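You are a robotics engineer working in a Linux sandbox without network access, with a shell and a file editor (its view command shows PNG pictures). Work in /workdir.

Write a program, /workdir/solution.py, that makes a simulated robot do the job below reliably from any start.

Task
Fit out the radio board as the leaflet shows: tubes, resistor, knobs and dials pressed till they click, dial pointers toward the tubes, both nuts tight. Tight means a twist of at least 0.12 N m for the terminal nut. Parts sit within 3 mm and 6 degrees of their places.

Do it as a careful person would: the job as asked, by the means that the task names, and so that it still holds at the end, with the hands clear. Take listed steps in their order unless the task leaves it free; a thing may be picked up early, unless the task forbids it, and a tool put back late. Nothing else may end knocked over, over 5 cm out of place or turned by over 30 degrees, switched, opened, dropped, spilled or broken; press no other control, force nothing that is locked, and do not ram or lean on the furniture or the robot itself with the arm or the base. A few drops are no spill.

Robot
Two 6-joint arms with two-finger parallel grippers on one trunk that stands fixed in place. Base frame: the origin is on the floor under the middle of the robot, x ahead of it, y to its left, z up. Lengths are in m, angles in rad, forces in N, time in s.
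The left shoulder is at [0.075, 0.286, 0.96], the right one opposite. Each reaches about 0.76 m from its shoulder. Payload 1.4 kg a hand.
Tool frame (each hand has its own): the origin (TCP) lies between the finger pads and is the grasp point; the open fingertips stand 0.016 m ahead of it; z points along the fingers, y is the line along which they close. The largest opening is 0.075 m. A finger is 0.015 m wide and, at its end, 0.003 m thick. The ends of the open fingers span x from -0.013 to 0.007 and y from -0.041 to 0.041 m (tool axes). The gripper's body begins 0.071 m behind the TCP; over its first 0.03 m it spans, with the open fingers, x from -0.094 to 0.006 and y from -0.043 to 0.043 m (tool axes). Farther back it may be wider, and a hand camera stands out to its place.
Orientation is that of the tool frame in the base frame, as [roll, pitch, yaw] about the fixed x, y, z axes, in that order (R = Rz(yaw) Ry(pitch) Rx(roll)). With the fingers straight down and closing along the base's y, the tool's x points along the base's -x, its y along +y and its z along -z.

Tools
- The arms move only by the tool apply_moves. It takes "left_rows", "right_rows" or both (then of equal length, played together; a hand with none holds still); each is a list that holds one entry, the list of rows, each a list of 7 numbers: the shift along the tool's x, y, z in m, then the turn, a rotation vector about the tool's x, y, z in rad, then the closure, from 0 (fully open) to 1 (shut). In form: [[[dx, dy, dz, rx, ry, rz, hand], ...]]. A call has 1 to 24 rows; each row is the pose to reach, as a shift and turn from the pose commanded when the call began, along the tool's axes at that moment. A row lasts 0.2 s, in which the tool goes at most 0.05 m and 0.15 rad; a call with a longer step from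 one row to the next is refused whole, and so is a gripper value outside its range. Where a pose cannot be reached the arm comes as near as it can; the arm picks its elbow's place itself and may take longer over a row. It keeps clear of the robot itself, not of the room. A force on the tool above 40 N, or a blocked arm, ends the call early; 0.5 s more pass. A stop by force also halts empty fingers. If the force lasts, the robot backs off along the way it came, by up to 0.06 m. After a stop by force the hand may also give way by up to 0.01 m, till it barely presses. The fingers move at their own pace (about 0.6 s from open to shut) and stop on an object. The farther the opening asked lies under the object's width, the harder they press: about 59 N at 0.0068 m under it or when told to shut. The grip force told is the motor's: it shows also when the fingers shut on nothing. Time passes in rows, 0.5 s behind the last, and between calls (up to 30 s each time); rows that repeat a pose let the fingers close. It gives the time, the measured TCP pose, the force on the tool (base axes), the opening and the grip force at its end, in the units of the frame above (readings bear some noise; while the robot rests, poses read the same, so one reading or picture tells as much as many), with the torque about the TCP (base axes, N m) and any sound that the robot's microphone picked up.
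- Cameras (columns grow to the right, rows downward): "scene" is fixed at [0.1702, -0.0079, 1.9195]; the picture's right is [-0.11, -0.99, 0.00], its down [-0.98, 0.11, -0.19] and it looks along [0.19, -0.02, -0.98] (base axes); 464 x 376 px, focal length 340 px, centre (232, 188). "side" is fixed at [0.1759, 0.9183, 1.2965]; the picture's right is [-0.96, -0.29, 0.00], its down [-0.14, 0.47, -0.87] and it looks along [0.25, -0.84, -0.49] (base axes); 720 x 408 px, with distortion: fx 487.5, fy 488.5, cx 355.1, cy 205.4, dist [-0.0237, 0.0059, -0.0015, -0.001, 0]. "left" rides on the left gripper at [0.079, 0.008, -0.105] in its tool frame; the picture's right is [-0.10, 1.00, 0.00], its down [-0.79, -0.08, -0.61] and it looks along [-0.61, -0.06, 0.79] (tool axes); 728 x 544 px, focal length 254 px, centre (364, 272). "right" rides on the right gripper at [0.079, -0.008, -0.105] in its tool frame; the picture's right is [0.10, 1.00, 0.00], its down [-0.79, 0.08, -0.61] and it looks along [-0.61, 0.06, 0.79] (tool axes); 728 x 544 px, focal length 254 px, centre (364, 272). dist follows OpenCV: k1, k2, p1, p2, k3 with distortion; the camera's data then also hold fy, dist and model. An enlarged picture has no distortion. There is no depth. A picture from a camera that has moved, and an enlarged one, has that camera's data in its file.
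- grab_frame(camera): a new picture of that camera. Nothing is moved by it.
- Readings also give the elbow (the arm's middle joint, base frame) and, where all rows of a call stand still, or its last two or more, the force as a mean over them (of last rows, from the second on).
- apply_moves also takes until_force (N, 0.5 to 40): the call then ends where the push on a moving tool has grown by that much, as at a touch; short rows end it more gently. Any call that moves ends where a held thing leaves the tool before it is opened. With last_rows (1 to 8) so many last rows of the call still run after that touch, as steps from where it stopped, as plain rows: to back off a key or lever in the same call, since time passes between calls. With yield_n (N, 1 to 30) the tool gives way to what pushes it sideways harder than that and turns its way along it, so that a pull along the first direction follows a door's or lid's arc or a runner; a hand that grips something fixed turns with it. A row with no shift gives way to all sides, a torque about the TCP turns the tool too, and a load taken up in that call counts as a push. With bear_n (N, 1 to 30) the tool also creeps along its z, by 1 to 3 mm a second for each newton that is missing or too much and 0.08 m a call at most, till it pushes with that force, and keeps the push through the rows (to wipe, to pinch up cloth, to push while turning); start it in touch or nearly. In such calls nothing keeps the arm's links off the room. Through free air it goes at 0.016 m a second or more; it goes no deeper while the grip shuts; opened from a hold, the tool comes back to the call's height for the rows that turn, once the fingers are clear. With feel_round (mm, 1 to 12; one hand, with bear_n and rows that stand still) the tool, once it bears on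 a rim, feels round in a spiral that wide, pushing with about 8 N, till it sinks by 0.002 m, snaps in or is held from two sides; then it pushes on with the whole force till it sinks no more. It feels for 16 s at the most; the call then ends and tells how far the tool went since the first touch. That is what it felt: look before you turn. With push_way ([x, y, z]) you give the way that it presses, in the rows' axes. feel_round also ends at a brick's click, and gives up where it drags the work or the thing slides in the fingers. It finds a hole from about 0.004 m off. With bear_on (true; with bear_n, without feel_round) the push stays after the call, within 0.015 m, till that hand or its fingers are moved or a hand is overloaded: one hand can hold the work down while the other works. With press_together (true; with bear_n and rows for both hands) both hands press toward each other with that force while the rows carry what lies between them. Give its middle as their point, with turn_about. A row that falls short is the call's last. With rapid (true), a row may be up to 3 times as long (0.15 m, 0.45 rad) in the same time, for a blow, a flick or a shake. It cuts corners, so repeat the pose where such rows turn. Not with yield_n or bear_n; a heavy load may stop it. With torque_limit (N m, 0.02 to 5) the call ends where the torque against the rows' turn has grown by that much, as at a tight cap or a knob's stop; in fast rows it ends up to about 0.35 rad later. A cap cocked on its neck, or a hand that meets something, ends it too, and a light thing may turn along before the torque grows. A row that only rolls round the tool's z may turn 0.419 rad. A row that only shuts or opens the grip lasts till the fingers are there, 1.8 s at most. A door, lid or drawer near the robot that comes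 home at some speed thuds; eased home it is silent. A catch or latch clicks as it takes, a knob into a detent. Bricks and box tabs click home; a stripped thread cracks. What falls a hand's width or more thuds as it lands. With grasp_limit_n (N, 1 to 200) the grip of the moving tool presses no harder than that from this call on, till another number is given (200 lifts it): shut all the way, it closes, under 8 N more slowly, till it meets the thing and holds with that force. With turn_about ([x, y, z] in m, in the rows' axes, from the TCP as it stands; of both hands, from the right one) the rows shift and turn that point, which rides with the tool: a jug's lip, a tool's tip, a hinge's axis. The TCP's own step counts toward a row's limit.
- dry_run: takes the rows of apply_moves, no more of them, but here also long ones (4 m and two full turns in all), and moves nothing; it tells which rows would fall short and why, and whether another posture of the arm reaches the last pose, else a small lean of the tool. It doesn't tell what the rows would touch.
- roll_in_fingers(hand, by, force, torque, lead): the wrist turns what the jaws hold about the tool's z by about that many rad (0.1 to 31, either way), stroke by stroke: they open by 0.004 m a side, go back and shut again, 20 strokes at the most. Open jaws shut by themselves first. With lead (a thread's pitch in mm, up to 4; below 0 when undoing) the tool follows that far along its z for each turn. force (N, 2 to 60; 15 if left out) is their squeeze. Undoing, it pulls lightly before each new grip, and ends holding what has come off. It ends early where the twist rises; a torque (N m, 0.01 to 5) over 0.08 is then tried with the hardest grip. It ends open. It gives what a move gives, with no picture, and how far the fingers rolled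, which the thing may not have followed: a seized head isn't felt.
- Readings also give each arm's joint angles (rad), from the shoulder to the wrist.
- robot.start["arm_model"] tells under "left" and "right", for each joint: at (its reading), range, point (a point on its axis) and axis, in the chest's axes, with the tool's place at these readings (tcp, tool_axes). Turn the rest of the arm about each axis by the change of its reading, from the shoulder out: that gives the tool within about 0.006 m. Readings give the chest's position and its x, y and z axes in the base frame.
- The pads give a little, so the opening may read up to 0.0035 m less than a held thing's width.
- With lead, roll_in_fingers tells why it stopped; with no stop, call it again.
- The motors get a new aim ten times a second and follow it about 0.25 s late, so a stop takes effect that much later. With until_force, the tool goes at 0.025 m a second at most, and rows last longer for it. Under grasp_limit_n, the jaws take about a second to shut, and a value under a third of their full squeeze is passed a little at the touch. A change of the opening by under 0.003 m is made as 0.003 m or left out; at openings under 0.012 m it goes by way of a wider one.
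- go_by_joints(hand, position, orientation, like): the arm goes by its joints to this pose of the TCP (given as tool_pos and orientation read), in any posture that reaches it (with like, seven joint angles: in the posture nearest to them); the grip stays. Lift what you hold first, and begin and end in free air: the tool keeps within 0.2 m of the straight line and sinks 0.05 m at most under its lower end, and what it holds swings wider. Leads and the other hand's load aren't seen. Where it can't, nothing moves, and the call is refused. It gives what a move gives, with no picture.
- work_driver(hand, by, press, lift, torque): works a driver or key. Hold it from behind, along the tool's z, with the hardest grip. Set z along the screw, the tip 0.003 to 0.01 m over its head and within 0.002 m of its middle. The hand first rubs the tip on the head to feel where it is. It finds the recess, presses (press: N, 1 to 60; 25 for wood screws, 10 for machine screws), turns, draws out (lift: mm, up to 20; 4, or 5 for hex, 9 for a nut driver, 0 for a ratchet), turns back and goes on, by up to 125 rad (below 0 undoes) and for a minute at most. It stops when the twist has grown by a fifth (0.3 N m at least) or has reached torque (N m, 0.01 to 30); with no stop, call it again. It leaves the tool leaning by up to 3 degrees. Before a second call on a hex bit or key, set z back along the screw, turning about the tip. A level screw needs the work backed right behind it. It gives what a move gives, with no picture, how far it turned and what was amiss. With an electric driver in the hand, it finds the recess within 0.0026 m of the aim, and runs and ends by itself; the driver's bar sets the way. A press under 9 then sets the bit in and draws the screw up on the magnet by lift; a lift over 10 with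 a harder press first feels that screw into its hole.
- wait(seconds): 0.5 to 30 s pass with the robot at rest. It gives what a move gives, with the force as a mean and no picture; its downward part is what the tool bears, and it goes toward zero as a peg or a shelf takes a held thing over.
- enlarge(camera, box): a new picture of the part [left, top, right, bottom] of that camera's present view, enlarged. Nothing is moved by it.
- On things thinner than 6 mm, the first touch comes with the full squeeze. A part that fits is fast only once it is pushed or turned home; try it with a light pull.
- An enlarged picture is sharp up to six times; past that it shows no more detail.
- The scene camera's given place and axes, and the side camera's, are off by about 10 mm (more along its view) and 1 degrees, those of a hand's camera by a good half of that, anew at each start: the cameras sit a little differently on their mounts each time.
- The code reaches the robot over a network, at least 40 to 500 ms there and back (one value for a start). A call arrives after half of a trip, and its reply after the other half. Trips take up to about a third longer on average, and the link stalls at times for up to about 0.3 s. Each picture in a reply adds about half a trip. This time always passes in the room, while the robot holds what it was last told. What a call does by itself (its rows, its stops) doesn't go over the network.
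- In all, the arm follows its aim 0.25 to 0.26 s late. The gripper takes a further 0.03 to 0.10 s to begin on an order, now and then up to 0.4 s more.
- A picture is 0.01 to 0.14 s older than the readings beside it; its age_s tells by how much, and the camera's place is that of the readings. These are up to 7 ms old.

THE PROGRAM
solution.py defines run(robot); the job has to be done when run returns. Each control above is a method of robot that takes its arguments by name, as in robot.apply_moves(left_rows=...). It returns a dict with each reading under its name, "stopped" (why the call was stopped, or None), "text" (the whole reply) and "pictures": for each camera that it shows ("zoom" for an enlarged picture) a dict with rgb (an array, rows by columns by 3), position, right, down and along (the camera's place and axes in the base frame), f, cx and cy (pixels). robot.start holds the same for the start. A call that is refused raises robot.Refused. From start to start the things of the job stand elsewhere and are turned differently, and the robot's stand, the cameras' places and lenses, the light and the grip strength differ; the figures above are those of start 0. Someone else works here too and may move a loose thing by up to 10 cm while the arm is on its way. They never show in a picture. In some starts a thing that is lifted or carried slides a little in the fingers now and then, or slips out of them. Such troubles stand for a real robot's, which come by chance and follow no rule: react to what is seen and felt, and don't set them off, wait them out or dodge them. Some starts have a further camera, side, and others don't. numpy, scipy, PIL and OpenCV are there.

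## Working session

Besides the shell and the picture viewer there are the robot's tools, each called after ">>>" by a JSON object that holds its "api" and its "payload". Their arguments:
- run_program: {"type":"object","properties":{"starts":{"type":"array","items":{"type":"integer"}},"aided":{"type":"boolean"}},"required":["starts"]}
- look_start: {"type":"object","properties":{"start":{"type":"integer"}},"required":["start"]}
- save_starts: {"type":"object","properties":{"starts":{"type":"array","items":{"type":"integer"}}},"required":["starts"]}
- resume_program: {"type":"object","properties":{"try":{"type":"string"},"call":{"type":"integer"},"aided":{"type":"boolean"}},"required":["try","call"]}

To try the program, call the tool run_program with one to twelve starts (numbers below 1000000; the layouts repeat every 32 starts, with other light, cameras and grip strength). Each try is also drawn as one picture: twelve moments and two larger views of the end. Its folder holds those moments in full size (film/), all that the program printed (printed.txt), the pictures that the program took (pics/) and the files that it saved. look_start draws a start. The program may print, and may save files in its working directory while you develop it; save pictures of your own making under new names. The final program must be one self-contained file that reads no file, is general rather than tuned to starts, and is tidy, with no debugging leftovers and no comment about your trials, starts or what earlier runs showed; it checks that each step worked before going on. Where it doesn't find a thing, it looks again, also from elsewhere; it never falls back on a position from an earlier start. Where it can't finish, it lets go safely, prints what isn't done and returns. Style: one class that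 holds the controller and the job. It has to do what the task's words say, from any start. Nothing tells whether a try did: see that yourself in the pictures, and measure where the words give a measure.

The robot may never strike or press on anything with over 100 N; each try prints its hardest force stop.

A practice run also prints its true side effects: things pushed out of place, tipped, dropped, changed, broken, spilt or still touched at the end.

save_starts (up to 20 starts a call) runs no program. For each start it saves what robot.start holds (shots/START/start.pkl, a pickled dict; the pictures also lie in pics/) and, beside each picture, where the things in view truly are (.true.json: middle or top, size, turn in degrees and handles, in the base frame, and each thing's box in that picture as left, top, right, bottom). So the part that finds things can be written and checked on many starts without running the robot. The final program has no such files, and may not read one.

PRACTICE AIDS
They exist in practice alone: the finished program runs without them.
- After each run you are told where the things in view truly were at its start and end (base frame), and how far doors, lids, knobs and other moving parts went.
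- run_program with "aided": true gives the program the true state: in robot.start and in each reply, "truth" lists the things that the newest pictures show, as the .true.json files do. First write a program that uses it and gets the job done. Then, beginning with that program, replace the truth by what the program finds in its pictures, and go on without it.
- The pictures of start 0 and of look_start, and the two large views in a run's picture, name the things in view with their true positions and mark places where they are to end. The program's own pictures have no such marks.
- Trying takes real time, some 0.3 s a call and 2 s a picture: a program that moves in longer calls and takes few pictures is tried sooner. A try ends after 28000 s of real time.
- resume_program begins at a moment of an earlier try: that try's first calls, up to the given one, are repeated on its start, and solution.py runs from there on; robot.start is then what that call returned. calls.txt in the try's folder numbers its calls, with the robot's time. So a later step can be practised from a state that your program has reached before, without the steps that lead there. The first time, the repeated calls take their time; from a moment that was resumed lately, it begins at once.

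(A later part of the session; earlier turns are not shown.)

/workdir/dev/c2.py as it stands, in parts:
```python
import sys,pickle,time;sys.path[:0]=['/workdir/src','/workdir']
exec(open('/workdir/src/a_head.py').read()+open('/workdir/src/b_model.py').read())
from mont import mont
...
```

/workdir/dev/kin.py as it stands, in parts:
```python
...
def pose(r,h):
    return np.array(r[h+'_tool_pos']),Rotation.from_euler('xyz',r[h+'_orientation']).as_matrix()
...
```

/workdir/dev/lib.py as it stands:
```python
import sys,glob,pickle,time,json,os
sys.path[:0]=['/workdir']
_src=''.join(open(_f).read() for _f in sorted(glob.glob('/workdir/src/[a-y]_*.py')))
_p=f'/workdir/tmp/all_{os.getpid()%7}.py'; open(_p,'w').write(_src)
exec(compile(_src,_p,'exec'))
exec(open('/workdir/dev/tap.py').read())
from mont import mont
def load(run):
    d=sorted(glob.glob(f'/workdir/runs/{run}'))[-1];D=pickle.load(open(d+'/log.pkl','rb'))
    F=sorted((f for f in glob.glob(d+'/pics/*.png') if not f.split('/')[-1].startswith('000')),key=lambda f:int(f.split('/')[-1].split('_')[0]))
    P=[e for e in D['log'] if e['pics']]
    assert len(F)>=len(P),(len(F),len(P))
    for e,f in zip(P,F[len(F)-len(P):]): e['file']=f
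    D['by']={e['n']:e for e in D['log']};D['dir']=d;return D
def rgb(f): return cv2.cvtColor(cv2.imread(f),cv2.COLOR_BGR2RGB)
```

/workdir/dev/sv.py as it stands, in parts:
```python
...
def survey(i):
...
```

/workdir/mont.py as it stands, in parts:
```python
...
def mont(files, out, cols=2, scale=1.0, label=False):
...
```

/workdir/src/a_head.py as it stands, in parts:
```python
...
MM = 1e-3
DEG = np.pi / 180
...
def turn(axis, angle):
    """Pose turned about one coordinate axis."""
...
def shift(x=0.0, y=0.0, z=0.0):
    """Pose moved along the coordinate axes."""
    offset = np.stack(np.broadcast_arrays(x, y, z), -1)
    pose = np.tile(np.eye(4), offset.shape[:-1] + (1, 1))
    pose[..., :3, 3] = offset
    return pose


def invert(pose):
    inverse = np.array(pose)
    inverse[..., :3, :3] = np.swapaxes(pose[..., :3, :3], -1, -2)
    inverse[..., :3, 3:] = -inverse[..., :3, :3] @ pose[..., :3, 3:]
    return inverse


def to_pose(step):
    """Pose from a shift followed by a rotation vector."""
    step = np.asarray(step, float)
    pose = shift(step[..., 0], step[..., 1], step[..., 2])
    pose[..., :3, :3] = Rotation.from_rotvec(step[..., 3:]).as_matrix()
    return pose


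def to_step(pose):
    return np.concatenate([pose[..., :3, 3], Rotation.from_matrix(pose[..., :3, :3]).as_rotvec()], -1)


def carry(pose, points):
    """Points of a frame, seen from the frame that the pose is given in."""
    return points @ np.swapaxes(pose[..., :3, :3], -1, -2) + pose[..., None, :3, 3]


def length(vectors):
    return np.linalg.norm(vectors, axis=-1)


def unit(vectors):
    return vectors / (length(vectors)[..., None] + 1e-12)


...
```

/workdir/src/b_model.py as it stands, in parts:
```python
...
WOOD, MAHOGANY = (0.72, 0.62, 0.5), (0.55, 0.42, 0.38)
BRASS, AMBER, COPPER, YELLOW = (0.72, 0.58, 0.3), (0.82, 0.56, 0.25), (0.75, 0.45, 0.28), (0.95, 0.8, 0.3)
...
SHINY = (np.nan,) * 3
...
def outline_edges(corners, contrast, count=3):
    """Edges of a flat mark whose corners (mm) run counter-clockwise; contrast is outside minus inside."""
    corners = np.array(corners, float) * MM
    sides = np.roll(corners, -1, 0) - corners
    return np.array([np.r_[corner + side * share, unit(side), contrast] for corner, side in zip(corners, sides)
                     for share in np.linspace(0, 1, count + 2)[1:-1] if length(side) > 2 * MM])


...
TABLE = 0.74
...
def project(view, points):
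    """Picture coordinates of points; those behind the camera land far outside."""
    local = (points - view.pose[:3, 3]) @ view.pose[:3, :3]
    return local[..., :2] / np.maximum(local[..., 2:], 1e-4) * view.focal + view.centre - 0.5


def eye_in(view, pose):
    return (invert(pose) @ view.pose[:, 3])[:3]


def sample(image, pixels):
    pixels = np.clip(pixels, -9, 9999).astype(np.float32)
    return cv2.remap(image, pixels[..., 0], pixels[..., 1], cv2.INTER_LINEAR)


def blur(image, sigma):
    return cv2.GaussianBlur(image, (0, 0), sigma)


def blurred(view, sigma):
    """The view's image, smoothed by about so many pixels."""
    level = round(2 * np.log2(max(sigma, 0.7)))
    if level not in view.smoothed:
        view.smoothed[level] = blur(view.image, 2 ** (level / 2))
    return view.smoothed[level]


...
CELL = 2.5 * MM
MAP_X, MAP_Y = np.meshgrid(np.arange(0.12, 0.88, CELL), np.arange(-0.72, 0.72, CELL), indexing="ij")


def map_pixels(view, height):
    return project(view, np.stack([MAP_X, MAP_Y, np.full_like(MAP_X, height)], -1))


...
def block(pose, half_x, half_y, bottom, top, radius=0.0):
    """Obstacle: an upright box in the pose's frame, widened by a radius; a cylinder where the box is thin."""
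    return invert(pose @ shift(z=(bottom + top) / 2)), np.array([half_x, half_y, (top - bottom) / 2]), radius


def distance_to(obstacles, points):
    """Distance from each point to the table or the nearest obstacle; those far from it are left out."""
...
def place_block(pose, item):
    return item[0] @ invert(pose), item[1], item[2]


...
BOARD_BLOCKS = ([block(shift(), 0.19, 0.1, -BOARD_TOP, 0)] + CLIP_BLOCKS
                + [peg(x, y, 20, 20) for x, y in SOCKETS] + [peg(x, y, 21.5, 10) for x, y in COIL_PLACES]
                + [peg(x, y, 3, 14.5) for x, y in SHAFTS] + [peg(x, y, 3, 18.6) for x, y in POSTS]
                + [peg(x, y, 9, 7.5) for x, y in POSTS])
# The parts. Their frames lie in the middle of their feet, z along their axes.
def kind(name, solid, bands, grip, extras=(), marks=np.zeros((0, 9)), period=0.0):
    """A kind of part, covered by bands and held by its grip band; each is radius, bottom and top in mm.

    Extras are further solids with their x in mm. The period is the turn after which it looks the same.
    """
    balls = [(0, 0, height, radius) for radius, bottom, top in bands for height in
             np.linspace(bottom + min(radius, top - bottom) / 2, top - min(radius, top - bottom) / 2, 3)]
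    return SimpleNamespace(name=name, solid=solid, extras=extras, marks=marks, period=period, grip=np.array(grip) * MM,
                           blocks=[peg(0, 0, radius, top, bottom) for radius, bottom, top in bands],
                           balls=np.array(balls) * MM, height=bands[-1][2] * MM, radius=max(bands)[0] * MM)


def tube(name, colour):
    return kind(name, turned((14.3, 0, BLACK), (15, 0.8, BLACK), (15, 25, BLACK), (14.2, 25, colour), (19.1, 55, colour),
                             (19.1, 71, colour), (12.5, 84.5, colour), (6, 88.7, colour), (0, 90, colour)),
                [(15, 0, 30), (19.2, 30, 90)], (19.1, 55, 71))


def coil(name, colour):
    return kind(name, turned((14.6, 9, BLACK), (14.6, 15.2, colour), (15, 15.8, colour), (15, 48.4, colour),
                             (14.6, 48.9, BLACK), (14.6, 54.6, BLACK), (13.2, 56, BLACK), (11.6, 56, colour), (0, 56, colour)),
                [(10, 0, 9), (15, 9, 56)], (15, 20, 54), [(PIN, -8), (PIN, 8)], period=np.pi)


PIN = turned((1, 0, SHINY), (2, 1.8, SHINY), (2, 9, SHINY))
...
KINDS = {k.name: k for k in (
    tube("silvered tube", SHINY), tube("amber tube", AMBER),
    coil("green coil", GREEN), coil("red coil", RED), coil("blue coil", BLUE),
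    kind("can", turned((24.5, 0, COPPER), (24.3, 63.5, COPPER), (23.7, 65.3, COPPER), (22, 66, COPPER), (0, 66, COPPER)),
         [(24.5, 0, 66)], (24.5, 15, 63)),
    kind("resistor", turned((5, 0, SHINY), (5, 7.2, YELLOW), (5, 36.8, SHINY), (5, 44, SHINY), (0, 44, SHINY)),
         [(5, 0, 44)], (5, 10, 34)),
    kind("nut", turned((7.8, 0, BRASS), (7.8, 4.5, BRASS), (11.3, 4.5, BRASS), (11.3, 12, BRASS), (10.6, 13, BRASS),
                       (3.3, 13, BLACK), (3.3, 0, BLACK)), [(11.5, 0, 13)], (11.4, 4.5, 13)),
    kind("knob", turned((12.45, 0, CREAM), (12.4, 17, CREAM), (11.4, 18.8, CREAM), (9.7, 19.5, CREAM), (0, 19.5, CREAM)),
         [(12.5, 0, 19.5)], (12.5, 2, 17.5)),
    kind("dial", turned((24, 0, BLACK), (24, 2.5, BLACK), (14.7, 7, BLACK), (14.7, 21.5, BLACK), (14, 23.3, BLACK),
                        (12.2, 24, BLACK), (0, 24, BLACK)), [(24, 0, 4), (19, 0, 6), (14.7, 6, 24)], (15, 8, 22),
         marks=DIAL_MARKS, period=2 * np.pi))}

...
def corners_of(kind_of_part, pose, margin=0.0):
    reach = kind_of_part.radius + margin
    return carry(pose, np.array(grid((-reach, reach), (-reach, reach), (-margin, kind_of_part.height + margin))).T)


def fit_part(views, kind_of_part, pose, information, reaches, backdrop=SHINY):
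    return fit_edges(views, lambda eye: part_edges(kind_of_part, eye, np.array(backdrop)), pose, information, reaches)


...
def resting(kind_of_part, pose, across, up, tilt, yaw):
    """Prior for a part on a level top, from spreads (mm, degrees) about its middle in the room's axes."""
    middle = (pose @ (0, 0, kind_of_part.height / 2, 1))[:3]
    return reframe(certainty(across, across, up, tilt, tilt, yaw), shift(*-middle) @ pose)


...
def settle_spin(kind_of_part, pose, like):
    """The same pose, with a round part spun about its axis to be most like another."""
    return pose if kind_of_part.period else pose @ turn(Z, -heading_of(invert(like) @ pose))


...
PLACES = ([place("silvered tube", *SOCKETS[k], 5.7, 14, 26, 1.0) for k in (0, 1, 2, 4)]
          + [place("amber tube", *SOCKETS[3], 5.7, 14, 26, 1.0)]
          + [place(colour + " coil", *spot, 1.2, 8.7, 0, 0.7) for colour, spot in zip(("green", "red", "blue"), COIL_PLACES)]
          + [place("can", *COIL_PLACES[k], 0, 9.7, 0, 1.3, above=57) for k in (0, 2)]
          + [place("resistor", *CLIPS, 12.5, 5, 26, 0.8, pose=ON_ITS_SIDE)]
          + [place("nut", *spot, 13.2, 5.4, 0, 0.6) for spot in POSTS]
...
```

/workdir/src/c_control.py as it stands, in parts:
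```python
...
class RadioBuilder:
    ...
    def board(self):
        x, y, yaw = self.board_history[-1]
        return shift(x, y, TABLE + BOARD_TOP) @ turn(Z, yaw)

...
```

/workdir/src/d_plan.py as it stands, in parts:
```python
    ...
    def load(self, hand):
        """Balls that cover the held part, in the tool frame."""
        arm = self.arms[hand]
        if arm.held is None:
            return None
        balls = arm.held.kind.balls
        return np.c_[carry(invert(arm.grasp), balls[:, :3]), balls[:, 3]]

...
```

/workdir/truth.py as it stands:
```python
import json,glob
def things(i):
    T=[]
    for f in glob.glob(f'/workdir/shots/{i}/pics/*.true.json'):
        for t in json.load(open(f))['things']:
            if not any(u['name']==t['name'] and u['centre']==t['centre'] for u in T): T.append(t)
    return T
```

View /workdir/tmp/a.png

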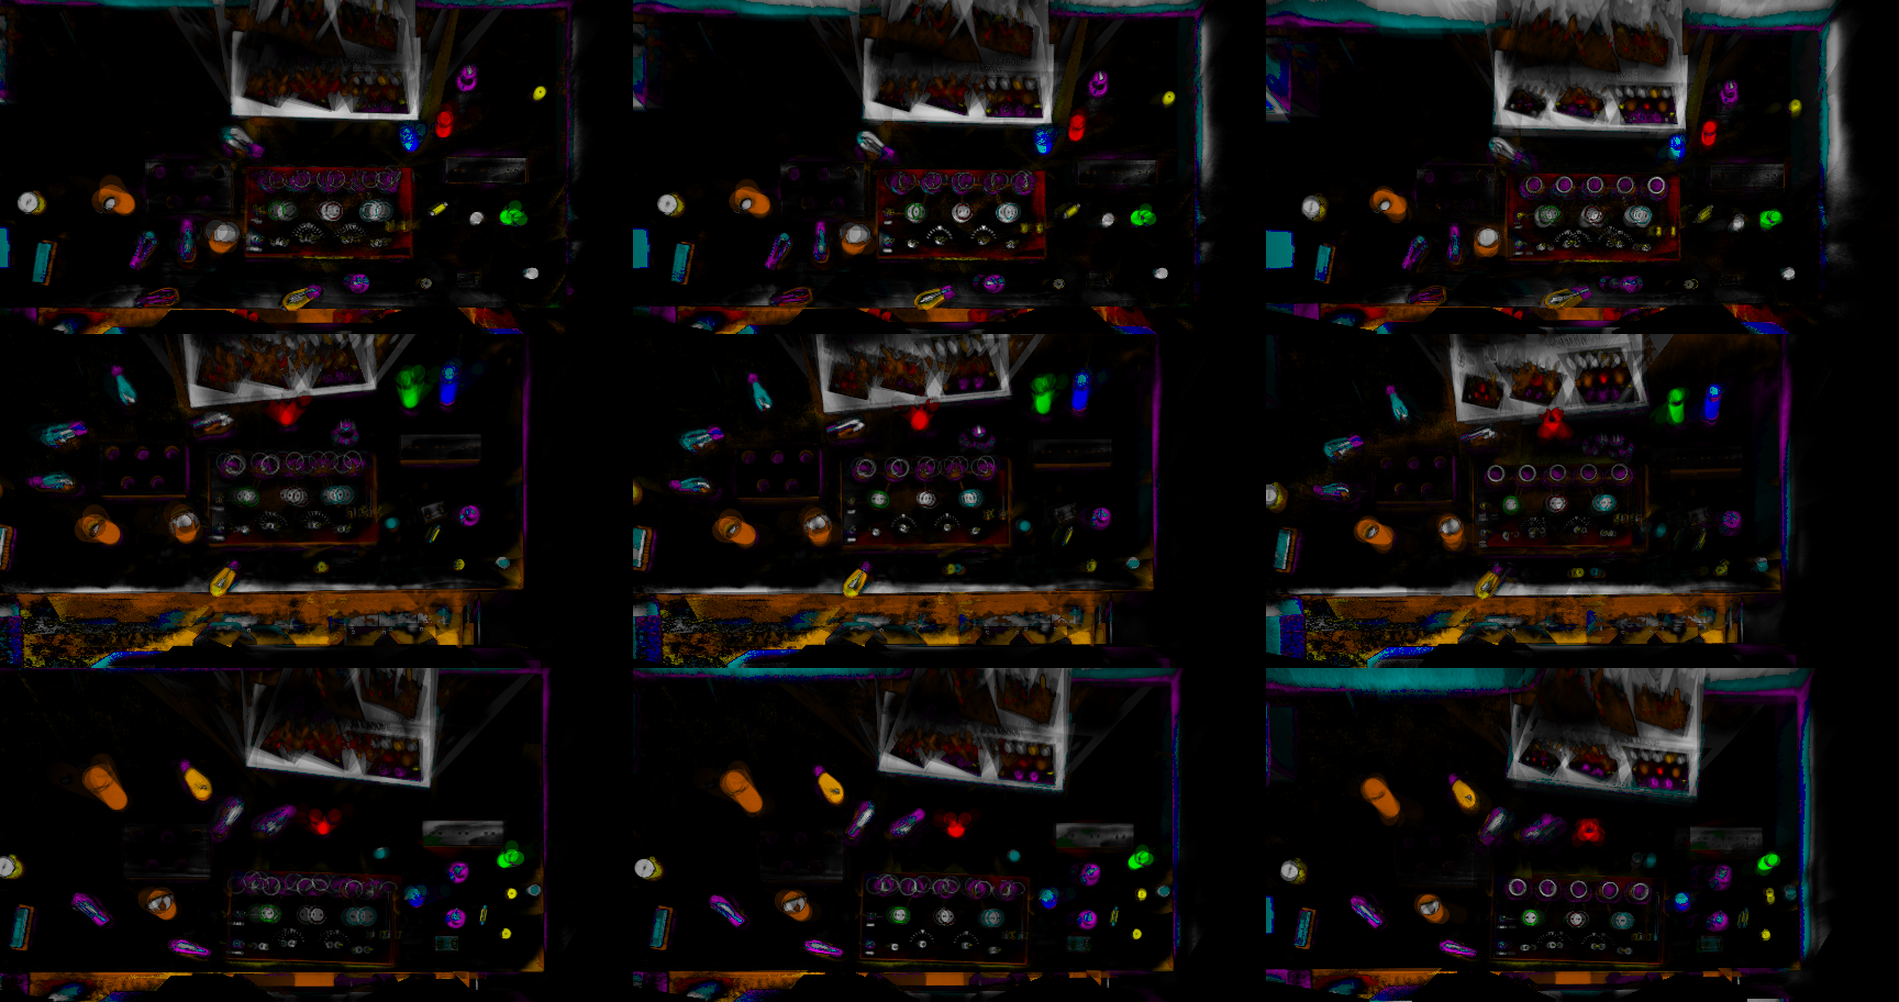

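```bash
cd /workdir && cat > src/bb_search.py <<'E'


# Searching the table. Tints are differences from the wood in brightness, red over green and blue over green.
TINT = np.float32([(0.12, 0.12, 0.12), (1, -1, 0), (0, -1, 1)])
TINTS = {"dark": (-0.16, -0.08, 0.1), "grey": (0, -0.09, 0.11), "pale": (0.1, -0.08, 0.06),
         "green": (-0.07, -0.42, -0.13), "red": (-0.09, 0.45, 0.04), "blue": (-0.05, -0.24, 0.38),
         "copper": (-0.12, 0.32, -0.4), "amber": (0.02, 0.12, -0.26), "yellow": (0, -0.02, -0.25)}
RACKS = ((125, 195, 14), (52, 185, 10), (36, 56, 12))
LEAFLET = turn(Y, 30 * DEG) @ shift(0.06), 0.06, 0.212, 0, 0.3


def overhead(views, height, feature):
    """Mean over the views of a feature of their colours, mapped at a height over the table."""
    total, weights = 0, 0.3
    for view in views:
        pixels = map_pixels(view, TABLE + height)
        nearness = np.float32(0.4 / length(MAP - view.pose[:3, 3])) ** 3
        weight = nearness * (cv2.erode(sample(view.clear, pixels), np.ones((5, 5))) == 255)
        total = total + weight * feature(view, np.log(sample(blurred(view, 0.7), pixels) + 1e-3))
        weights = weights + weight
    return total / weights


def slopes(views, height, channels, faint):
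    """Map of the way, as a complex number, in which a mix of the colour channels rises."""
    def feature(_, colours):
        along, across = np.gradient(blur(colours @ np.float32(channels), 0.8))
        return (along + 1j * across) / np.sqrt(along ** 2 + across ** 2 + faint ** 2)
    return overhead(views, height, feature)


def spot_outline(slope, edges, yaws, allowed):
    """Pose on the table at which the slope rises most clearly across all these edges, and how clearly."""
    inward = 1j * (edges[:, 3] + 1j * edges[:, 4])

    def terms_at(yaw):
        rises = {way: (slope * np.complex64(np.exp(-1j * yaw) / way)).real for way in set(inward)}
        return [(rises[way], *edge[:2]) for way, edge in zip(inward, edges)]
    return match(terms_at, np.multiply(yaws, DEG), allowed, 1)[0]


def spot_furniture(views, board):
    """Obstacles for the wall, the leaflet and the racks, the table's front edge, and the bare table's map."""
    def straight(span):
        return outline_edges([(0, span / 2, 0), (0, -span / 2, 0)], SHINY, 40)[:40]

    ground, raised = (slopes(views, height, (0, 0.5, 0.5), 0.02) for height in (0, 0.01))
    square = np.arange(-3, 3.1, 0.5)
    _, front = spot_outline(ground, straight(1000), square, (abs(MAP_Y - 0.07) < CELL) & (MAP_X < board[0, 3]))
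    _, wall = spot_outline(slopes(views, 0, (-1, 0, 1), 0.01), straight(450), square - 90,
                           (abs(MAP_X - 0.6) < CELL) & (MAP_Y < -0.4))
    _, leaflet = spot_outline(ground, straight(420), range(-25, 25), MAP_X > board[0, 3] + 0.1)
    blocks = [block(wall @ shift(0.5), 0.5, 1, 0, 1), block(leaflet @ LEAFLET[0], *LEAFLET[1:])]
    table = carry(invert(front), MAP)[..., 0] > 0
    for width, span, height in RACKS:
        free = table & (room_on_map(blocks + [place_block(board, BOARD_BLOCKS[0])]) > 0.4 * width * MM)
        corners = np.array([(1, 1, 0), (-1, 1, 0), (-1, -1, 0), (1, -1, 0)]) * (width / 2, span / 2, 0)
        clarity, rack = spot_outline(raised, outline_edges(corners, SHINY, 6), range(-90, 90, 3), free)
        if clarity > 0.5:
            blocks.append(block(rack, width / 2 * MM, span / 2 * MM, 0, height * MM))
    return blocks, table


def room_on_map(blocks):
    """Distance from each cell of the map to these obstacles, up to 0.05."""
    return distance_to([place_block(shift(z=0.05), item) for item in blocks], MAP + (0, 0, 0.055))


def wood_map(view, table, blocks):
    """The tint of the bare table around each cell, in this view. A chequer fills the rest: it leaves a median alone."""
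    spots = MAP[::2, ::2]
    pixels = project(view, spots)
    bare = table[::2, ::2] & (sample(view.clear, pixels) == 255)
    for share in (0.01, 0.05, 0.15, 0.4):
        bare &= distance_to(blocks, spots + share * (view.pose[:3, 3] - spots)) > 0
    tints = np.clip(np.log(sample(view.image, pixels) + 1e-3) @ TINT.T * 250 + 128, 0, 255)
    tints = np.where(bare[..., None], tints, 255 * (np.indices(bare.shape).sum(0) % 2)[..., None])
    median = np.float32(cv2.medianBlur(tints.astype(np.uint8), 25))
    known = np.float32((median % 255 > 0).all(-1)) + 1e-6
    return cv2.resize((blur(median * known[..., None], 2) / blur(known, 2)[..., None] - 127.5) / 250, MAP_X.shape[::-1])


def tint_maps(views, height):
    """For each tint, a map of how much the views agree that it is there at this height."""
    def feature(view, colours):
        tints = colours @ TINT.T - view.wood
        tints /= np.sqrt((tints ** 2).sum(-1, keepdims=True) + 0.035 ** 2)
        return np.maximum(np.moveaxis(tints @ unit(np.float32(list(TINTS.values()))).T, -1, 0), 0) ** 8
    return dict(zip(TINTS, overhead(views, height, feature)))


def spot_parts(maps, kind_of_part, rest, allowed, count):
    """Likely poses of a part that rests in this way, judged by its tints alone."""
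    terms = []
    for along, names in kind_of_part.looks:
        x, y, z, _ = rest @ (0, 0, along * MM, 1)
        level = maps[min(maps, key=lambda height: abs(height - z))]
        terms.append((blur(np.minimum(sum(level[name] for name in names.split()), 1), 0.45 * kind_of_part.radius / CELL), x, y))
    yaws = np.arange(0, 360, 10) * DEG if abs(rest[2, 2]) < 0.9 else [0.0]
    return [(score, pose @ rest) for score, pose in match(lambda _: terms, yaws, allowed, count) if score > 0.08]


def check_part(views, kind_of_part, pose):
    """Fit a part in the views that show it best: its pose and the share of its edges that were found."""
    corners = corners_of(kind_of_part, pose)
    views = sorted((view for view in views if (sample(view.clear, project(view, corners)[None]) == 255).sum() > 6),
                   key=lambda view: length(eye_in(view, pose)) / view.focal)[:3]
    fits = [fit_part([view], kind_of_part, pose, resting(kind_of_part, pose, 6, 2, 1, 10), (9, 5, 3, 1.5, 1), BACKDROP)
            for view in views]
    if not fits:
        return pose, 0.0
    steps = [to_step(invert(pose) @ settle_spin(kind_of_part, fit.pose, pose)) for fit in fits]
    shares = np.array([fit.share for fit in fits])
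    return pose @ to_pose(np.average(steps, 0, shares ** 4 + 1e-9)), shares.mean()
BACKDROP = SHINY
E
python - <<'E'
import re
s=open('/workdir/src/b_model.py').read()
s=s.replace('''def map_pixels(view, height):
    return project(view, np.stack([MAP_X, MAP_Y, np.full_like(MAP_X, height)], -1))
''','''MAP = np.stack([MAP_X, MAP_Y, np.full_like(MAP_X, TABLE)], -1)


def map_pixels(view, height):
    return project(view, MAP + (0, 0, height - TABLE))


def match(terms_at, yaws, allowed, count):
    """Scores and poses on the table, best first, at which maps are high at given offsets (map, x, y)."""
    best, turns = np.zeros(MAP_X.shape), np.zeros(MAP_X.shape)
    for yaw in yaws:
        terms = terms_at(yaw)
        offsets = np.round(carry(turn(Z, yaw), np.array([(x, y, 0) for _, x, y in terms])) / CELL).astype(int)
        score = sum(np.roll(term[0], -offset[:2], (0, 1)) for term, offset in zip(terms, offsets)) / len(terms)
        turns[score > best], best = yaw, np.maximum(best, score)
    best, matches = best * allowed, []
    for _ in range(count):
        at = np.unravel_index(best.argmax(), best.shape)
        matches.append((best[at], shift(*MAP[at]) @ turn(Z, turns[at])))
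        best[length(MAP - MAP[at]) < 0.025] = 0
    return matches
''').replace('indexing="ij")\n\n\nMAP =','indexing="ij")\nMAP =')
s=s.replace('def kind(name, solid, bands, grip, extras=()','def kind(name, solid, bands, grip, looks, rests, extras=()')
s=s.replace('grip=np.array(grip) * MM,','grip=np.array(grip) * MM,\n                           looks=looks, rests=rests,')
s=s.replace('''def tube(name, colour):''','''def lying(middle, radius, tilt=90):
    """Rest pose of a part on its side, this far along its axis over the origin."""
    return shift(z=radius * MM) @ turn(Y, tilt * DEG) @ shift(z=-middle * MM)


UPRIGHT, ANY_GREY = shift(), "dark grey pale"


def tube(name, colour, tints):''')
s=s.replace("(19.1, 55, 71))","(19.1, 55, 71),\n                [(12, \"dark\"), (40, tints), (58, tints), (76, tints)], [lying(45, 18.2, 86), shift(z=3 * MM)])")
s=s.replace("(15, 20, 54), [(PIN, -8), (PIN, 8)], period=np.pi)","(15, 20, 54), [(along, name.split()[0]) for along in (23, 32, 41)],\n                [UPRIGHT, lying(32, 15)], [(PIN, -8), (PIN, 8)], period=np.pi)")
s=s.replace('tube("silvered tube", SHINY), tube("amber tube", AMBER)','tube("silvered tube", SHINY, ANY_GREY), tube("amber tube", AMBER, "amber")')
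s=s.replace("(24.5, 15, 63)),",'(24.5, 15, 63), [(8, "copper"), (30, "copper"), (55, "copper pale")], [UPRIGHT]),')
s=s.replace("(5, 10, 34)),",'(5, 10, 34), [(3, ANY_GREY), (12, "yellow"), (22, "yellow"), (32, "yellow"), (41, ANY_GREY)],\n         [lying(22, 5)]),')
s=s.replace("(11.4, 4.5, 13)),",'(11.4, 4.5, 13), [(9, "yellow amber")], [UPRIGHT]),')
s=s.replace("(12.5, 2, 17.5)),",'(12.5, 2, 17.5), [(9, "pale grey"), (17, "pale grey")], [UPRIGHT]),')
s=s.replace("(15, 8, 22),\n",'(15, 8, 22),\n         [(9, "dark grey")], [UPRIGHT], ').replace("[UPRIGHT],          marks","[UPRIGHT], marks")
open('/workdir/src/b_model.py','w').write(s)
E
ls src/[a-y]_*.py; mv src/bb_search.py src/b_search.py; ls src/[a-y]_*.py; python -c "
import glob; print(sorted(glob.glob('/workdir/src/[a-y]_*.py')))"
cat > dev/p5.py <<'E'
exec(open('dev/sv.py').read())
IDS=list(range(15))+[16,19]
NAME={'silvered amplifier tube':'silvered tube','amber detector tube':'amber tube','copper shield can':'can','tuning dial':'dial','rheostat knob':'knob','terminal nut':'nut'}
WANT={k:sum(p.kind.name==k for p in PLACES) for k in KINDS}
def prep(i):
    D,V,B=survey(i); V=[v for v in V if v.tag=='survey']; f=f'tmp/furn{i}.pkl'
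    if not os.path.exists(f): pickle.dump(spot_furniture(V,B),open(f,'wb'))
    bl,table=pickle.load(open(f,'rb')); bl=bl+[place_block(B,BOARD_BLOCKS[0])]
    for v in V: v.wood=wood_map(v,table,bl)
    return V,B,bl,table
def mid(K,T): return (T@(0,0,K.height/2,1))[:3]
if __name__=='__main__':
  for i in map(int,sys.argv[1:]):
    t0=time.time(); V,B,bl,table=prep(i)
    maps={h:tint_maps(V,h) for h in (.007,.017,.035,.06)}
    allowed=table&(room_on_map(bl[:2]+bl[-1:])>0); C=[]
    TT=[(NAME.get(t['name'],t['name']),np.array(t['centre'])) for t in things(i)]
    for K in KINDS.values():
        for r,rest in enumerate(K.rests):
            for sc,T in spot_parts(maps,K,rest,allowed,2*WANT[K.name]+3 if r==0 else WANT[K.name]+1):
                for flip in ((0,np.pi) if abs(rest[2,2])<.9 and K.name!='resistor' else (0,)):
                    P=T@invert(rest)@turn(Z,flip)@rest; res=[]
                    for BACKDROP in (SHINY,WOOD): res.append(check_part(V,K,P))
                    m=mid(K,res[0][0]); n,c=min(TT,key=lambda t:length(t[1]-m))
                    C.append(dict(kind=K.name,rest=r,flip=flip,tint=sc,P=P,fit=res,near=n,d=length(c-m),d0=length(c-mid(K,P)),d1=length(c-mid(K,res[1][0]))))
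    pickle.dump(C,open(f'tmp/cand{i}.pkl','wb')); print(i,len(C),round(time.time()-t0),'wall',invert(bl[0][0])[1,3]+.5,len(bl))
E
(python dev/p5.py 0 1 2 3 4 5 6 7 8 & python dev/p5.py 9 10 11 12 13 14 16 19; wait) 2>&1 | tail -30
```

```text
src/a_head.py
src/b_model.py
src/c_control.py
src/d_plan.py
src/e_handle.py
src/f_nut.py
src/a_head.py
src/b_model.py
src/b_search.py
src/c_control.py
src/d_plan.py
src/e_handle.py
src/f_nut.py
['/workdir/src/a_head.py', '/workdir/src/b_model.py', '/workdir/src/b_search.py', '/workdir/src/c_control.py', '/workdir/src/d_plan.py', '/workdir/src/e_handle.py', '/workdir/src/f_nut.py']
9 99 19 wall -0.5825000000000029 6
10 99 18 wall -0.574923847578199 6
11 99 19 wall -0.5824238475781987 6
12 99 18 wall -0.5924238475781984 6
13 99 19 wall -0.4800000000000051 6
14 99 19 wall -0.4800000000000051 6
16 99 20 wall -0.5225000000000042 6
19 99 18 wall -0.5449238475781994 6
0 99 18 wall -0.5825000000000029 6
1 99 20 wall -0.532500000000004 6
2 99 19 wall -0.5874238475781985 6
3 98 18 wall -0.5224809615320898 6
4 99 19 wall -0.47750000000000514 6
5 98 18 wall -0.5750000000000031 6
6 99 19 wall -0.5400000000000038 6
7 99 18 wall -0.577500000000003 6
8 99 18 wall -0.47748096153209074 6
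```

```bash
cd /workdir && cat > dev/p6.py <<'E'
exec(open('dev/p5.py').read().split("if __name__")[0])
A={i:pickle.load(open(f'tmp/cand{i}.pkl','rb')) for i in IDS}
for k in KINDS:
    pos=[];neg=[]
    for i in IDS:
        TT=[(NAME.get(t['name'],t['name']),np.array(t['centre'])) for t in things(i)]; C=[c for c in A[i] if c['kind']==k]
        for n,c0 in TT:
            if n!=k: continue
            c=[c for c in C if length(mid(KINDS[k],c['P'])-c0)<.03]
            if not c: print('  no proposal',i,k,c0); continue
            b=max(c,key=lambda c:c['fit'][0][1]+c['fit'][1][1]); pos.append((b['tint'],b['fit'][0][1],b['fit'][1][1],b['d0']*1e3,b['d']*1e3,b['d1']*1e3,i))
            for o in c:
                if o is not b and (o['flip']!=b['flip'] or o['rest']!=b['rest']): neg.append((o['tint'],o['fit'][0][1],o['fit'][1][1],i,'self'))
        neg+=[(c['tint'],c['fit'][0][1],c['fit'][1][1],i,c['near'] if c['d']<.03 else mid(KINDS[k],c['P'])[:2].round(2).tolist()) for c in C if not(c['near']==k and c['d0']<.03)]
    print('==',k,len(pos))
    if pos: print(np.percentile(pos,[0,10,50,90,100],0)[:,:6].T, [ (int(p[6]),round(p[4])) for p in pos if p[4]>7])
    print('  neg',[(round(float(a),2),round(float(b),2),round(float(c),2),d,e) for a,b,c,d,e in sorted(neg,key=lambda n:-n[1]-n[2])[:5 if k not in('nut','resistor') else 22]])
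E
python dev/p6.py
```

```text
  no proposal 0 silvered tube [0.59 0.05 0.76]
  no proposal 0 silvered tube [0.3  0.21 0.76]
  no proposal 0 silvered tube [0.46 0.47 0.76]
  no proposal 0 silvered tube [0.26 0.04 0.76]
  no proposal 1 silvered tube [0.34 0.27 0.76]
  no proposal 1 silvered tube [0.64 0.07 0.76]
  no proposal 1 silvered tube [0.45 0.31 0.76]
  no proposal 2 silvered tube [0.72 0.43 0.76]
  no proposal 2 silvered tube [0.36 0.25 0.76]
  no proposal 3 silvered tube [0.46 0.33 0.79]
  no proposal 3 silvered tube [0.31 0.47 0.76]
  no proposal 3 silvered tube [0.2  0.31 0.76]
  no proposal 4 silvered tube [0.48 0.53 0.76]
  no proposal 4 silvered tube [0.67 0.29 0.76]
  no proposal 4 silvered tube [0.65 0.11 0.76]
  no proposal 4 silvered tube [0.62 0.58 0.76]
  no proposal 5 silvered tube [0.43 0.5  0.76]
  no proposal 5 silvered tube [0.34 0.38 0.76]
  no proposal 5 silvered tube [0.65 0.34 0.76]
  no proposal 5 silvered tube [0.35 0.26 0.76]
  no proposal 6 silvered tube [0.35 0.33 0.76]
  no proposal 6 silvered tube [0.25 0.45 0.76]
  no proposal 7 silvered tube [0.21 0.35 0.76]
  no proposal 7 silvered tube [0.34 0.29 0.76]
  no proposal 7 silvered tube [0.56 0.17 0.76]
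  no proposal 7 silvered tube [0.32 0.38 0.76]
  no proposal 8 silvered tube [0.53 0.58 0.76]
  no proposal 8 silvered tube [0.63 0.55 0.76]
  no proposal 8 silvered tube [0.66 0.23 0.76]
  no proposal 9 silvered tube [0.29 0.37 0.76]
  no proposal 9 silvered tube [0.68 0.21 0.76]
  no proposal 10 silvered tube [0.41 0.22 0.76]
  no proposal 10 silvered tube [0.34 0.22 0.76]
  no proposal 10 silvered tube [0.71 0.25 0.76]
  no proposal 11 silvered tube [0.54 0.06 0.76]
  no proposal 11 silvered tube [0.37 0.39 0.76]
  no proposal 11 silvered tube [0.23 0.4  0.76]
  no proposal 11 silvered tube [0.55 0.19 0.76]
  no proposal 12 silvered tube [0.68 0.25 0.76]
  no proposal 12 silvered tube [0.35 0.28 0.76]
  no proposal 12 silvered tube [0.66 0.02 0.76]
  no proposal 12 silvered tube [0.68 0.13 0.76]
  no proposal 13 silvered tube [0.61 0.55 0.76]
  no proposal 13 silvered tube [0.48 0.52 0.76]
  no proposal 14 silvered tube [0.62 0.58 0.76]
  no proposal 14 silvered tube [0.4  0.54 0.76]
  no proposal 14 silvered tube [0.73 0.32 0.76]
  no proposal 14 silvered tube [0.31 0.34 0.76]
  no proposal 16 silvered tube [0.52 0.09 0.76]
  no proposal 16 silvered tube [0.24 0.29 0.76]
  no proposal 19 silvered tube [0.45 0.49 0.76]
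  no proposal 19 silvered tube [0.36 0.35 0.76]
  no proposal 19 silvered tube [0.56 0.48 0.76]
== silvered tube 15
[[ 0.46  0.51  0.53  0.57  0.61]
 [ 0.27  0.37  0.57  0.72  0.82]
 [ 0.28  0.36  0.63  0.71  0.81]
 [ 1.81  5.88 14.01 19.83 25.66]
 [ 3.19  4.02  9.04 20.83 29.2 ]
 [ 3.17  4.14  8.69 21.44 29.35]] [(1, 10), (2, 8), (3, 10), (6, 24), (6, 8), (8, 29), (9, 9), (9, 12), (10, 9), (13, 12), (19, 16)]
  neg [(0.51, 0.46, 0.35, 9, [0.68, 0.08]), (0.53, 0.42, 0.39, 8, [0.76, -0.3]), (0.56, 0.41, 0.39, 4, [0.77, -0.3]), (0.55, 0.42, 0.35, 9, [0.69, -0.0]), (0.54, 0.44, 0.34, 9, [0.69, 0.02])]
== amber tube 17
[[ 0.3   0.44  0.53  0.62  0.64]
 [ 0.5   0.67  0.69  0.77  0.8 ]
 [ 0.4   0.41  0.54  0.67  0.72]
 [ 2.56  5.28  9.34 17.71 29.44]
 [ 2.8   2.87  7.61 12.04 17.46]
 [ 2.07  5.05  8.6  13.46 18.25]] [(3, 9), (6, 7), (7, 12), (8, 8), (9, 8), (10, 13), (11, 9), (12, 11), (13, 8), (19, 17)]
  neg [(0.52, 0.58, 0.21, 3, 'self'), (0.54, 0.34, 0.35, 2, 'self'), (0.36, 0.4, 0.28, 2, 'can'), (0.47, 0.33, 0.29, 2, [0.47, 0.42]), (0.35, 0.39, 0.21, 0, 'can')]
== green coil 17
[[ 0.47  0.63  0.7   0.74  0.75]
 [ 0.57  0.71  0.81  0.86  0.87]
 [ 0.61  0.64  0.76  0.83  0.85]
 [ 3.    6.07 10.26 14.67 25.48]
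 [ 3.24  3.72  6.39 14.5  21.78]
 [ 2.84  3.72  6.43 14.37 21.47]] [(6, 9), (7, 13), (8, 13), (10, 8), (11, 22), (12, 11), (19, 16)]
  neg [(0.54, 0.52, 0.81, 8, 'green coil'), (0.65, 0.41, 0.34, 13, 'self'), (0.55, 0.41, 0.31, 9, 'green coil'), (0.53, 0.39, 0.3, 14, 'self'), (0.45, 0.34, 0.32, 8, [0.75, -0.22])]
== red coil 17
[[ 0.46  0.52  0.68  0.79  0.84]
 [ 0.25  0.65  0.75  0.85  0.93]
 [ 0.15  0.59  0.69  0.82  0.88]
 [ 1.    4.48  8.56 18.11 26.03]
 [ 2.03  4.16  6.04 12.68 30.4 ]
 [ 2.12  3.73  6.08 12.56 24.89]] [(3, 8), (6, 7), (7, 12), (8, 13), (11, 30), (12, 13), (19, 10)]
  neg [(0.63, 0.57, 0.38, 1, 'red coil'), (0.44, 0.43, 0.42, 8, 'red coil'), (0.84, 0.38, 0.34, 9, 'self'), (0.84, 0.34, 0.31, 9, 'self'), (0.76, 0.32, 0.29, 8, 'self')]
== blue coil 17
[[ 0.61  0.66  0.75  0.8   0.82]
 [ 0.71  0.72  0.82  0.86  0.9 ]
 [ 0.68  0.71  0.78  0.84  0.87]
 [ 1.41  4.1   8.6  17.22 27.12]
 [ 2.    3.01  6.68 14.94 23.55]
 [ 2.35  3.61  7.17 14.89 24.  ]] [(2, 7), (3, 7), (6, 9), (7, 14), (8, 13), (11, 24), (12, 9), (19, 17)]
  neg [(0.65, 0.67, 0.58, 8, 'blue coil'), (0.62, 0.4, 0.31, 11, 'blue coil'), (0.6, 0.4, 0.31, 5, 'blue coil'), (0.62, 0.4, 0.28, 11, 'self'), (0.6, 0.4, 0.28, 5, 'self')]
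  no proposal 5 can [0.25 0.2  0.77]
== can 33
[[ 0.32  0.4   0.58  0.73  0.81]
 [ 0.35  0.52  0.83  0.92  0.95]
 [ 0.23  0.46  0.75  0.9   0.92]
 [ 1.8   5.12 12.62 20.19 25.24]
 [ 4.92  6.91  9.35 13.92 18.73]
 [ 5.02  6.79  9.68 14.32 21.89]] [(0, 8), (0, 7), (1, 14), (1, 11), (2, 12), (2, 8), (3, 9), (3, 8), (5, 10), (6, 9), (6, 8), (7, 18), (7, 11), (8, 14), (8, 13), (9, 11), (9, 11), (10, 13), (10, 9), (11, 10), (12, 7), (12, 8), (13, 10), (13, 9), (14, 8), (16, 8), (19, 19), (19, 11)]
  neg [(0.63, 0.33, 0.36, 1, 'can'), (0.49, 0.35, 0.2, 14, [0.88, -0.02]), (0.64, 0.28, 0.25, 14, [0.76, 0.43]), (0.48, 0.31, 0.19, 0, [0.81, -0.08]), (0.34, 0.31, 0.19, 9, [0.88, -0.08])]
== resistor 0
  neg [(0.5, 0.8, 0.79, 0, [0.47, -0.32]), (0.59, 0.74, 0.72, 7, [0.4, -0.28]), (0.63, 0.73, 0.72, 3, [0.57, -0.4]), (0.48, 0.71, 0.73, 9, [0.46, -0.43]), (0.53, 0.7, 0.72, 14, [0.45, -0.3]), (0.5, 0.66, 0.74, 4, [0.44, -0.33]), (0.31, 0.7, 0.67, 8, [0.42, -0.27]), (0.46, 0.63, 0.74, 13, [0.58, -0.36]), (0.46, 0.67, 0.66, 2, [0.45, -0.34]), (0.5, 0.62, 0.69, 19, [0.52, -0.26]), (0.43, 0.63, 0.67, 1, [0.48, -0.38]), (0.4, 0.61, 0.68, 5, [0.32, -0.31]), (0.35, 0.58, 0.71, 6, [0.26, -0.2]), (0.35, 0.51, 0.75, 12, [0.34, -0.32]), (0.39, 0.57, 0.66, 11, [0.21, -0.19]), (0.31, 0.6, 0.61, 16, [0.32, -0.38]), (0.32, 0.68, 0.48, 14, [0.72, 0.03]), (0.33, 0.57, 0.55, 3, [0.62, -0.01]), (0.33, 0.58, 0.53, 0, [0.66, -0.09]), (0.31, 0.64, 0.45, 2, [0.76, -0.06]), (0.3, 0.58, 0.49, 9, 'silvered tube'), (0.33, 0.57, 0.4, 19, [0.75, -0.12])]
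  no proposal 1 nut [ 0.33 -0.12  0.75]
  no proposal 6 nut [ 0.22 -0.16  0.75]
== nut 15
[[ 0.51  0.59  0.85  0.92  0.95]
 [ 0.53  0.57  0.7   0.79  0.79]
 [ 0.27  0.3   0.48  0.61  0.74]
 [ 2.29  2.41  7.4  17.42 19.65]
 [ 2.26  3.09  7.95 17.43 20.  ]
 [ 2.09  2.88  6.15 17.44 19.49]] [(2, 11), (7, 12), (8, 15), (10, 8), (11, 19), (12, 12), (13, 8), (19, 20)]
  neg [(0.78, 0.82, 0.79, 9, [0.69, -0.49]), (0.82, 0.82, 0.76, 13, [0.76, -0.4]), (0.64, 0.73, 0.71, 5, [0.49, -0.25]), (0.88, 0.73, 0.63, 0, [0.66, -0.51]), (0.89, 0.74, 0.48, 11, [0.29, -0.47]), (0.62, 0.75, 0.46, 14, [0.5, -0.32]), (0.88, 0.68, 0.44, 16, [0.37, -0.45]), (0.9, 0.56, 0.55, 4, [0.58, -0.42]), (0.9, 0.62, 0.44, 3, [0.59, -0.2]), (0.9, 0.48, 0.5, 12, [0.47, -0.54]), (0.84, 0.63, 0.3, 6, [0.31, -0.35]), (0.89, 0.68, 0.25, 19, [0.44, -0.41]), (0.88, 0.48, 0.38, 2, [0.49, -0.48]), (0.74, 0.44, 0.39, 2, [0.53, 0.62]), (0.76, 0.44, 0.38, 6, [0.43, 0.67]), (0.67, 0.43, 0.37, 1, [0.52, 0.67]), (0.7, 0.44, 0.35, 3, [0.42, 0.67]), (0.61, 0.39, 0.34, 19, [0.54, 0.66]), (0.69, 0.41, 0.32, 16, [0.42, 0.68]), (0.72, 0.38, 0.34, 5, [0.41, 0.62]), (0.74, 0.39, 0.32, 11, [0.41, 0.62]), (0.63, 0.36, 0.32, 9, [0.47, 0.62])]
  no proposal 0 knob [ 0.67 -0.33  0.75]
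  no proposal 0 knob [ 0.29 -0.47  0.75]
  no proposal 1 knob [ 0.44 -0.49  0.75]
  no proposal 1 knob [ 0.31 -0.18  0.75]
  no proposal 2 knob [ 0.68 -0.21  0.75]
  no proposal 2 knob [ 0.66 -0.28  0.75]
  no proposal 3 knob [ 0.43 -0.44  0.75]
  no proposal 3 knob [ 0.63 -0.4   0.75]
  no proposal 4 knob [ 0.68 -0.07  0.75]
  no proposal 4 knob [ 0.52 -0.34  0.75]
  no proposal 5 knob [ 0.6  -0.22  0.75]
  no proposal 5 knob [ 0.39 -0.49  0.75]
  no proposal 6 knob [0.58 0.03 0.75]
  no proposal 7 knob [ 0.39 -0.37  0.75]
  no proposal 7 knob [ 0.27 -0.49  0.75]
  no proposal 9 knob [ 0.34 -0.44  0.75]
  no proposal 9 knob [ 0.28 -0.5   0.75]
  no proposal 10 knob [ 0.32 -0.09  0.75]
  no proposal 11 knob [ 0.39 -0.28  0.75]
  no proposal 11 knob [ 0.39 -0.42  0.75]
  no proposal 12 knob [ 0.8  -0.34  0.75]
  no proposal 12 knob [ 0.34 -0.13  0.75]
  no proposal 13 knob [ 0.53 -0.29  0.75]
  no proposal 14 knob [0.31 0.04 0.75]
  no proposal 14 knob [ 0.62 -0.42  0.75]
  no proposal 16 knob [ 0.37 -0.5   0.75]
  no proposal 16 knob [ 0.45 -0.15  0.75]
  no proposal 19 knob [ 0.48 -0.47  0.75]
  no proposal 19 knob [0.34 0.03 0.75]
== knob 5
[[ 0.61  0.63  0.67  0.71  0.73]
 [ 0.74  0.77  0.82  0.9   0.91]
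 [ 0.41  0.48  0.73  0.85  0.86]
 [ 8.56  8.86  9.66 16.92 18.06]
 [ 5.46  6.19  7.69 14.56 15.14]
 [ 5.3   6.09  7.83 14.51 15.32]] [(6, 7), (8, 14), (8, 15), (13, 8)]
  neg [(0.64, 0.51, 0.47, 5, [0.42, 0.64]), (0.75, 0.55, 0.39, 6, [0.61, -0.35]), (0.73, 0.55, 0.39, 10, [0.56, -0.41]), (0.7, 0.45, 0.43, 13, 'silvered tube'), (0.84, 0.46, 0.39, 5, 'blue coil')]
  no proposal 0 dial [ 0.6  -0.14  0.75]
  no proposal 1 dial [ 0.73 -0.47  0.75]
  no proposal 2 dial [ 0.61 -0.19  0.75]
  no proposal 2 dial [ 0.29 -0.16  0.75]
  no proposal 3 dial [ 0.62 -0.29  0.75]
  no proposal 4 dial [ 0.47 -0.25  0.75]
  no proposal 5 dial [ 0.7  -0.35  0.75]
  no proposal 6 dial [ 0.64 -0.45  0.75]
  no proposal 7 dial [ 0.71 -0.34  0.75]
  no proposal 8 dial [ 0.64 -0.07  0.75]
  no proposal 10 dial [ 0.45 -0.5   0.75]
  no proposal 11 dial [ 0.55 -0.16  0.75]
  no proposal 11 dial [ 0.71 -0.36  0.75]
  no proposal 12 dial [ 0.65 -0.21  0.75]
  no proposal 12 dial [ 0.45 -0.3   0.75]
  no proposal 14 dial [ 0.73 -0.37  0.75]
  no proposal 14 dial [ 0.34 -0.07  0.75]
== dial 17
[[ 0.4   0.43  0.48  0.53  0.55]
 [ 0.62  0.63  0.68  0.71  0.72]
 [ 0.49  0.55  0.62  0.65  0.66]
 [ 1.58  2.72  5.15  9.77 19.91]
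 [ 2.92  4.07  5.58 11.69 15.93]
 [ 2.81  3.85  5.35 11.46 15.69]] [(1, 8), (6, 9), (7, 12), (8, 16), (13, 7), (19, 9), (19, 11)]
  neg [(0.47, 0.33, 0.28, 19, 'amber tube'), (0.46, 0.3, 0.26, 11, 'amber tube'), (0.6, 0.34, 0.22, 3, 'silvered tube'), (0.4, 0.3, 0.26, 14, [0.41, 0.59]), (0.44, 0.3, 0.26, 8, [0.76, 0.44])]
```

```bash
cd /workdir && cat > dev/p7.py <<'E'
exec(open('dev/p5.py').read().split("if __name__")[0])
out=[]
for i in (0,11,19):
    V,B,bl,table=prep(i); C=pickle.load(open(f'tmp/cand{i}.pkl','rb'))
    TT=[(NAME.get(t['name'],t['name']),np.array(t['centre'])) for t in things(i)]
    print(i,'board err',(B[:3,3]-TT[0][1])*1e3,TT[0][0],[ (n[:3],((mid(KINDS[n],b['fit'][0][0])-c)*1e3).round().tolist()) for n,c in TT[1:] for b in [max([q for q in C if q['near']==n and q['kind']==n and length(mid(KINDS[n],q['P'])-c)<.03] or [None],key=lambda q:q['fit'][0][1] if q else 0)] if b])
    for h in (.007,.017,.035):
        E=tint_maps(V,h)
        cols={'dark':(255,0,255),'grey':(0,200,200),'pale':(255,255,255),'green':(0,255,0),'red':(255,0,0),'blue':(0,0,255),'copper':(200,90,0),'amber':(255,170,0),'yellow':(255,255,0)}
        st=np.array([E[k] for k in cols]); im=np.array(list(cols.values()))[st.argmax(0)]*st.max(0)[...,None]
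        im=im.clip(0,255).astype('uint8').copy()
        for c in C:
            if c['kind']=={.007:'knob',.017:'silvered tube',.035:'dial'}[h]:
                m=mid(KINDS[c['kind']],c['P']); cv2.circle(im,(int((m[1]+.72)/CELL),int((m[0]-.12)/CELL)),8,(0,255,0),1)
        out.append(im[::-1,::-1].copy())
mont(out,'tmp/a.png',3,1.1)
E
python dev/p7.py
```

```text
0 board err [-3.95  1.82  2.3 ] radio board [('gre', [-6.0, 1.0, 4.0]), ('red', [-5.0, -1.0, 2.0]), ('blu', [-3.0, 2.0, 5.0]), ('can', [-3.0, 3.0, -6.0]), ('can', [-3.0, 4.0, -6.0]), ('amb', [-3.0, 4.0, -1.0]), ('dia', [-3.0, -1.0, 1.0]), ('nut', [-3.0, -1.0, 1.0])]
11 board err [-12.72  -2.38   2.3 ] radio board [('gre', [-22.0, 0.0, 2.0]), ('red', [-27.0, -3.0, 13.0]), ('blu', [-23.0, -3.0, 1.0]), ('can', [-2.0, -2.0, -6.0]), ('can', [-8.0, -2.0, -6.0]), ('amb', [-7.0, -6.0, -0.0]), ('nut', [-19.0, -3.0, -1.0])]
19 board err [  9.76 -10.55   2.3 ] radio board [('gre', [4.0, -16.0, 1.0]), ('red', [3.0, -9.0, -0.0]), ('blu', [8.0, -14.0, 0.0]), ('can', [18.0, -1.0, -6.0]), ('can', [9.0, -6.0, -4.0]), ('amb', [15.0, -9.0, -1.0]), ('sil', [15.0, -6.0, -1.0]), ('dia', [-0.0, -9.0, -3.0]), ('dia', [-1.0, -11.0, -2.0]), ('nut', [3.0, -20.0, -0.0])]
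```

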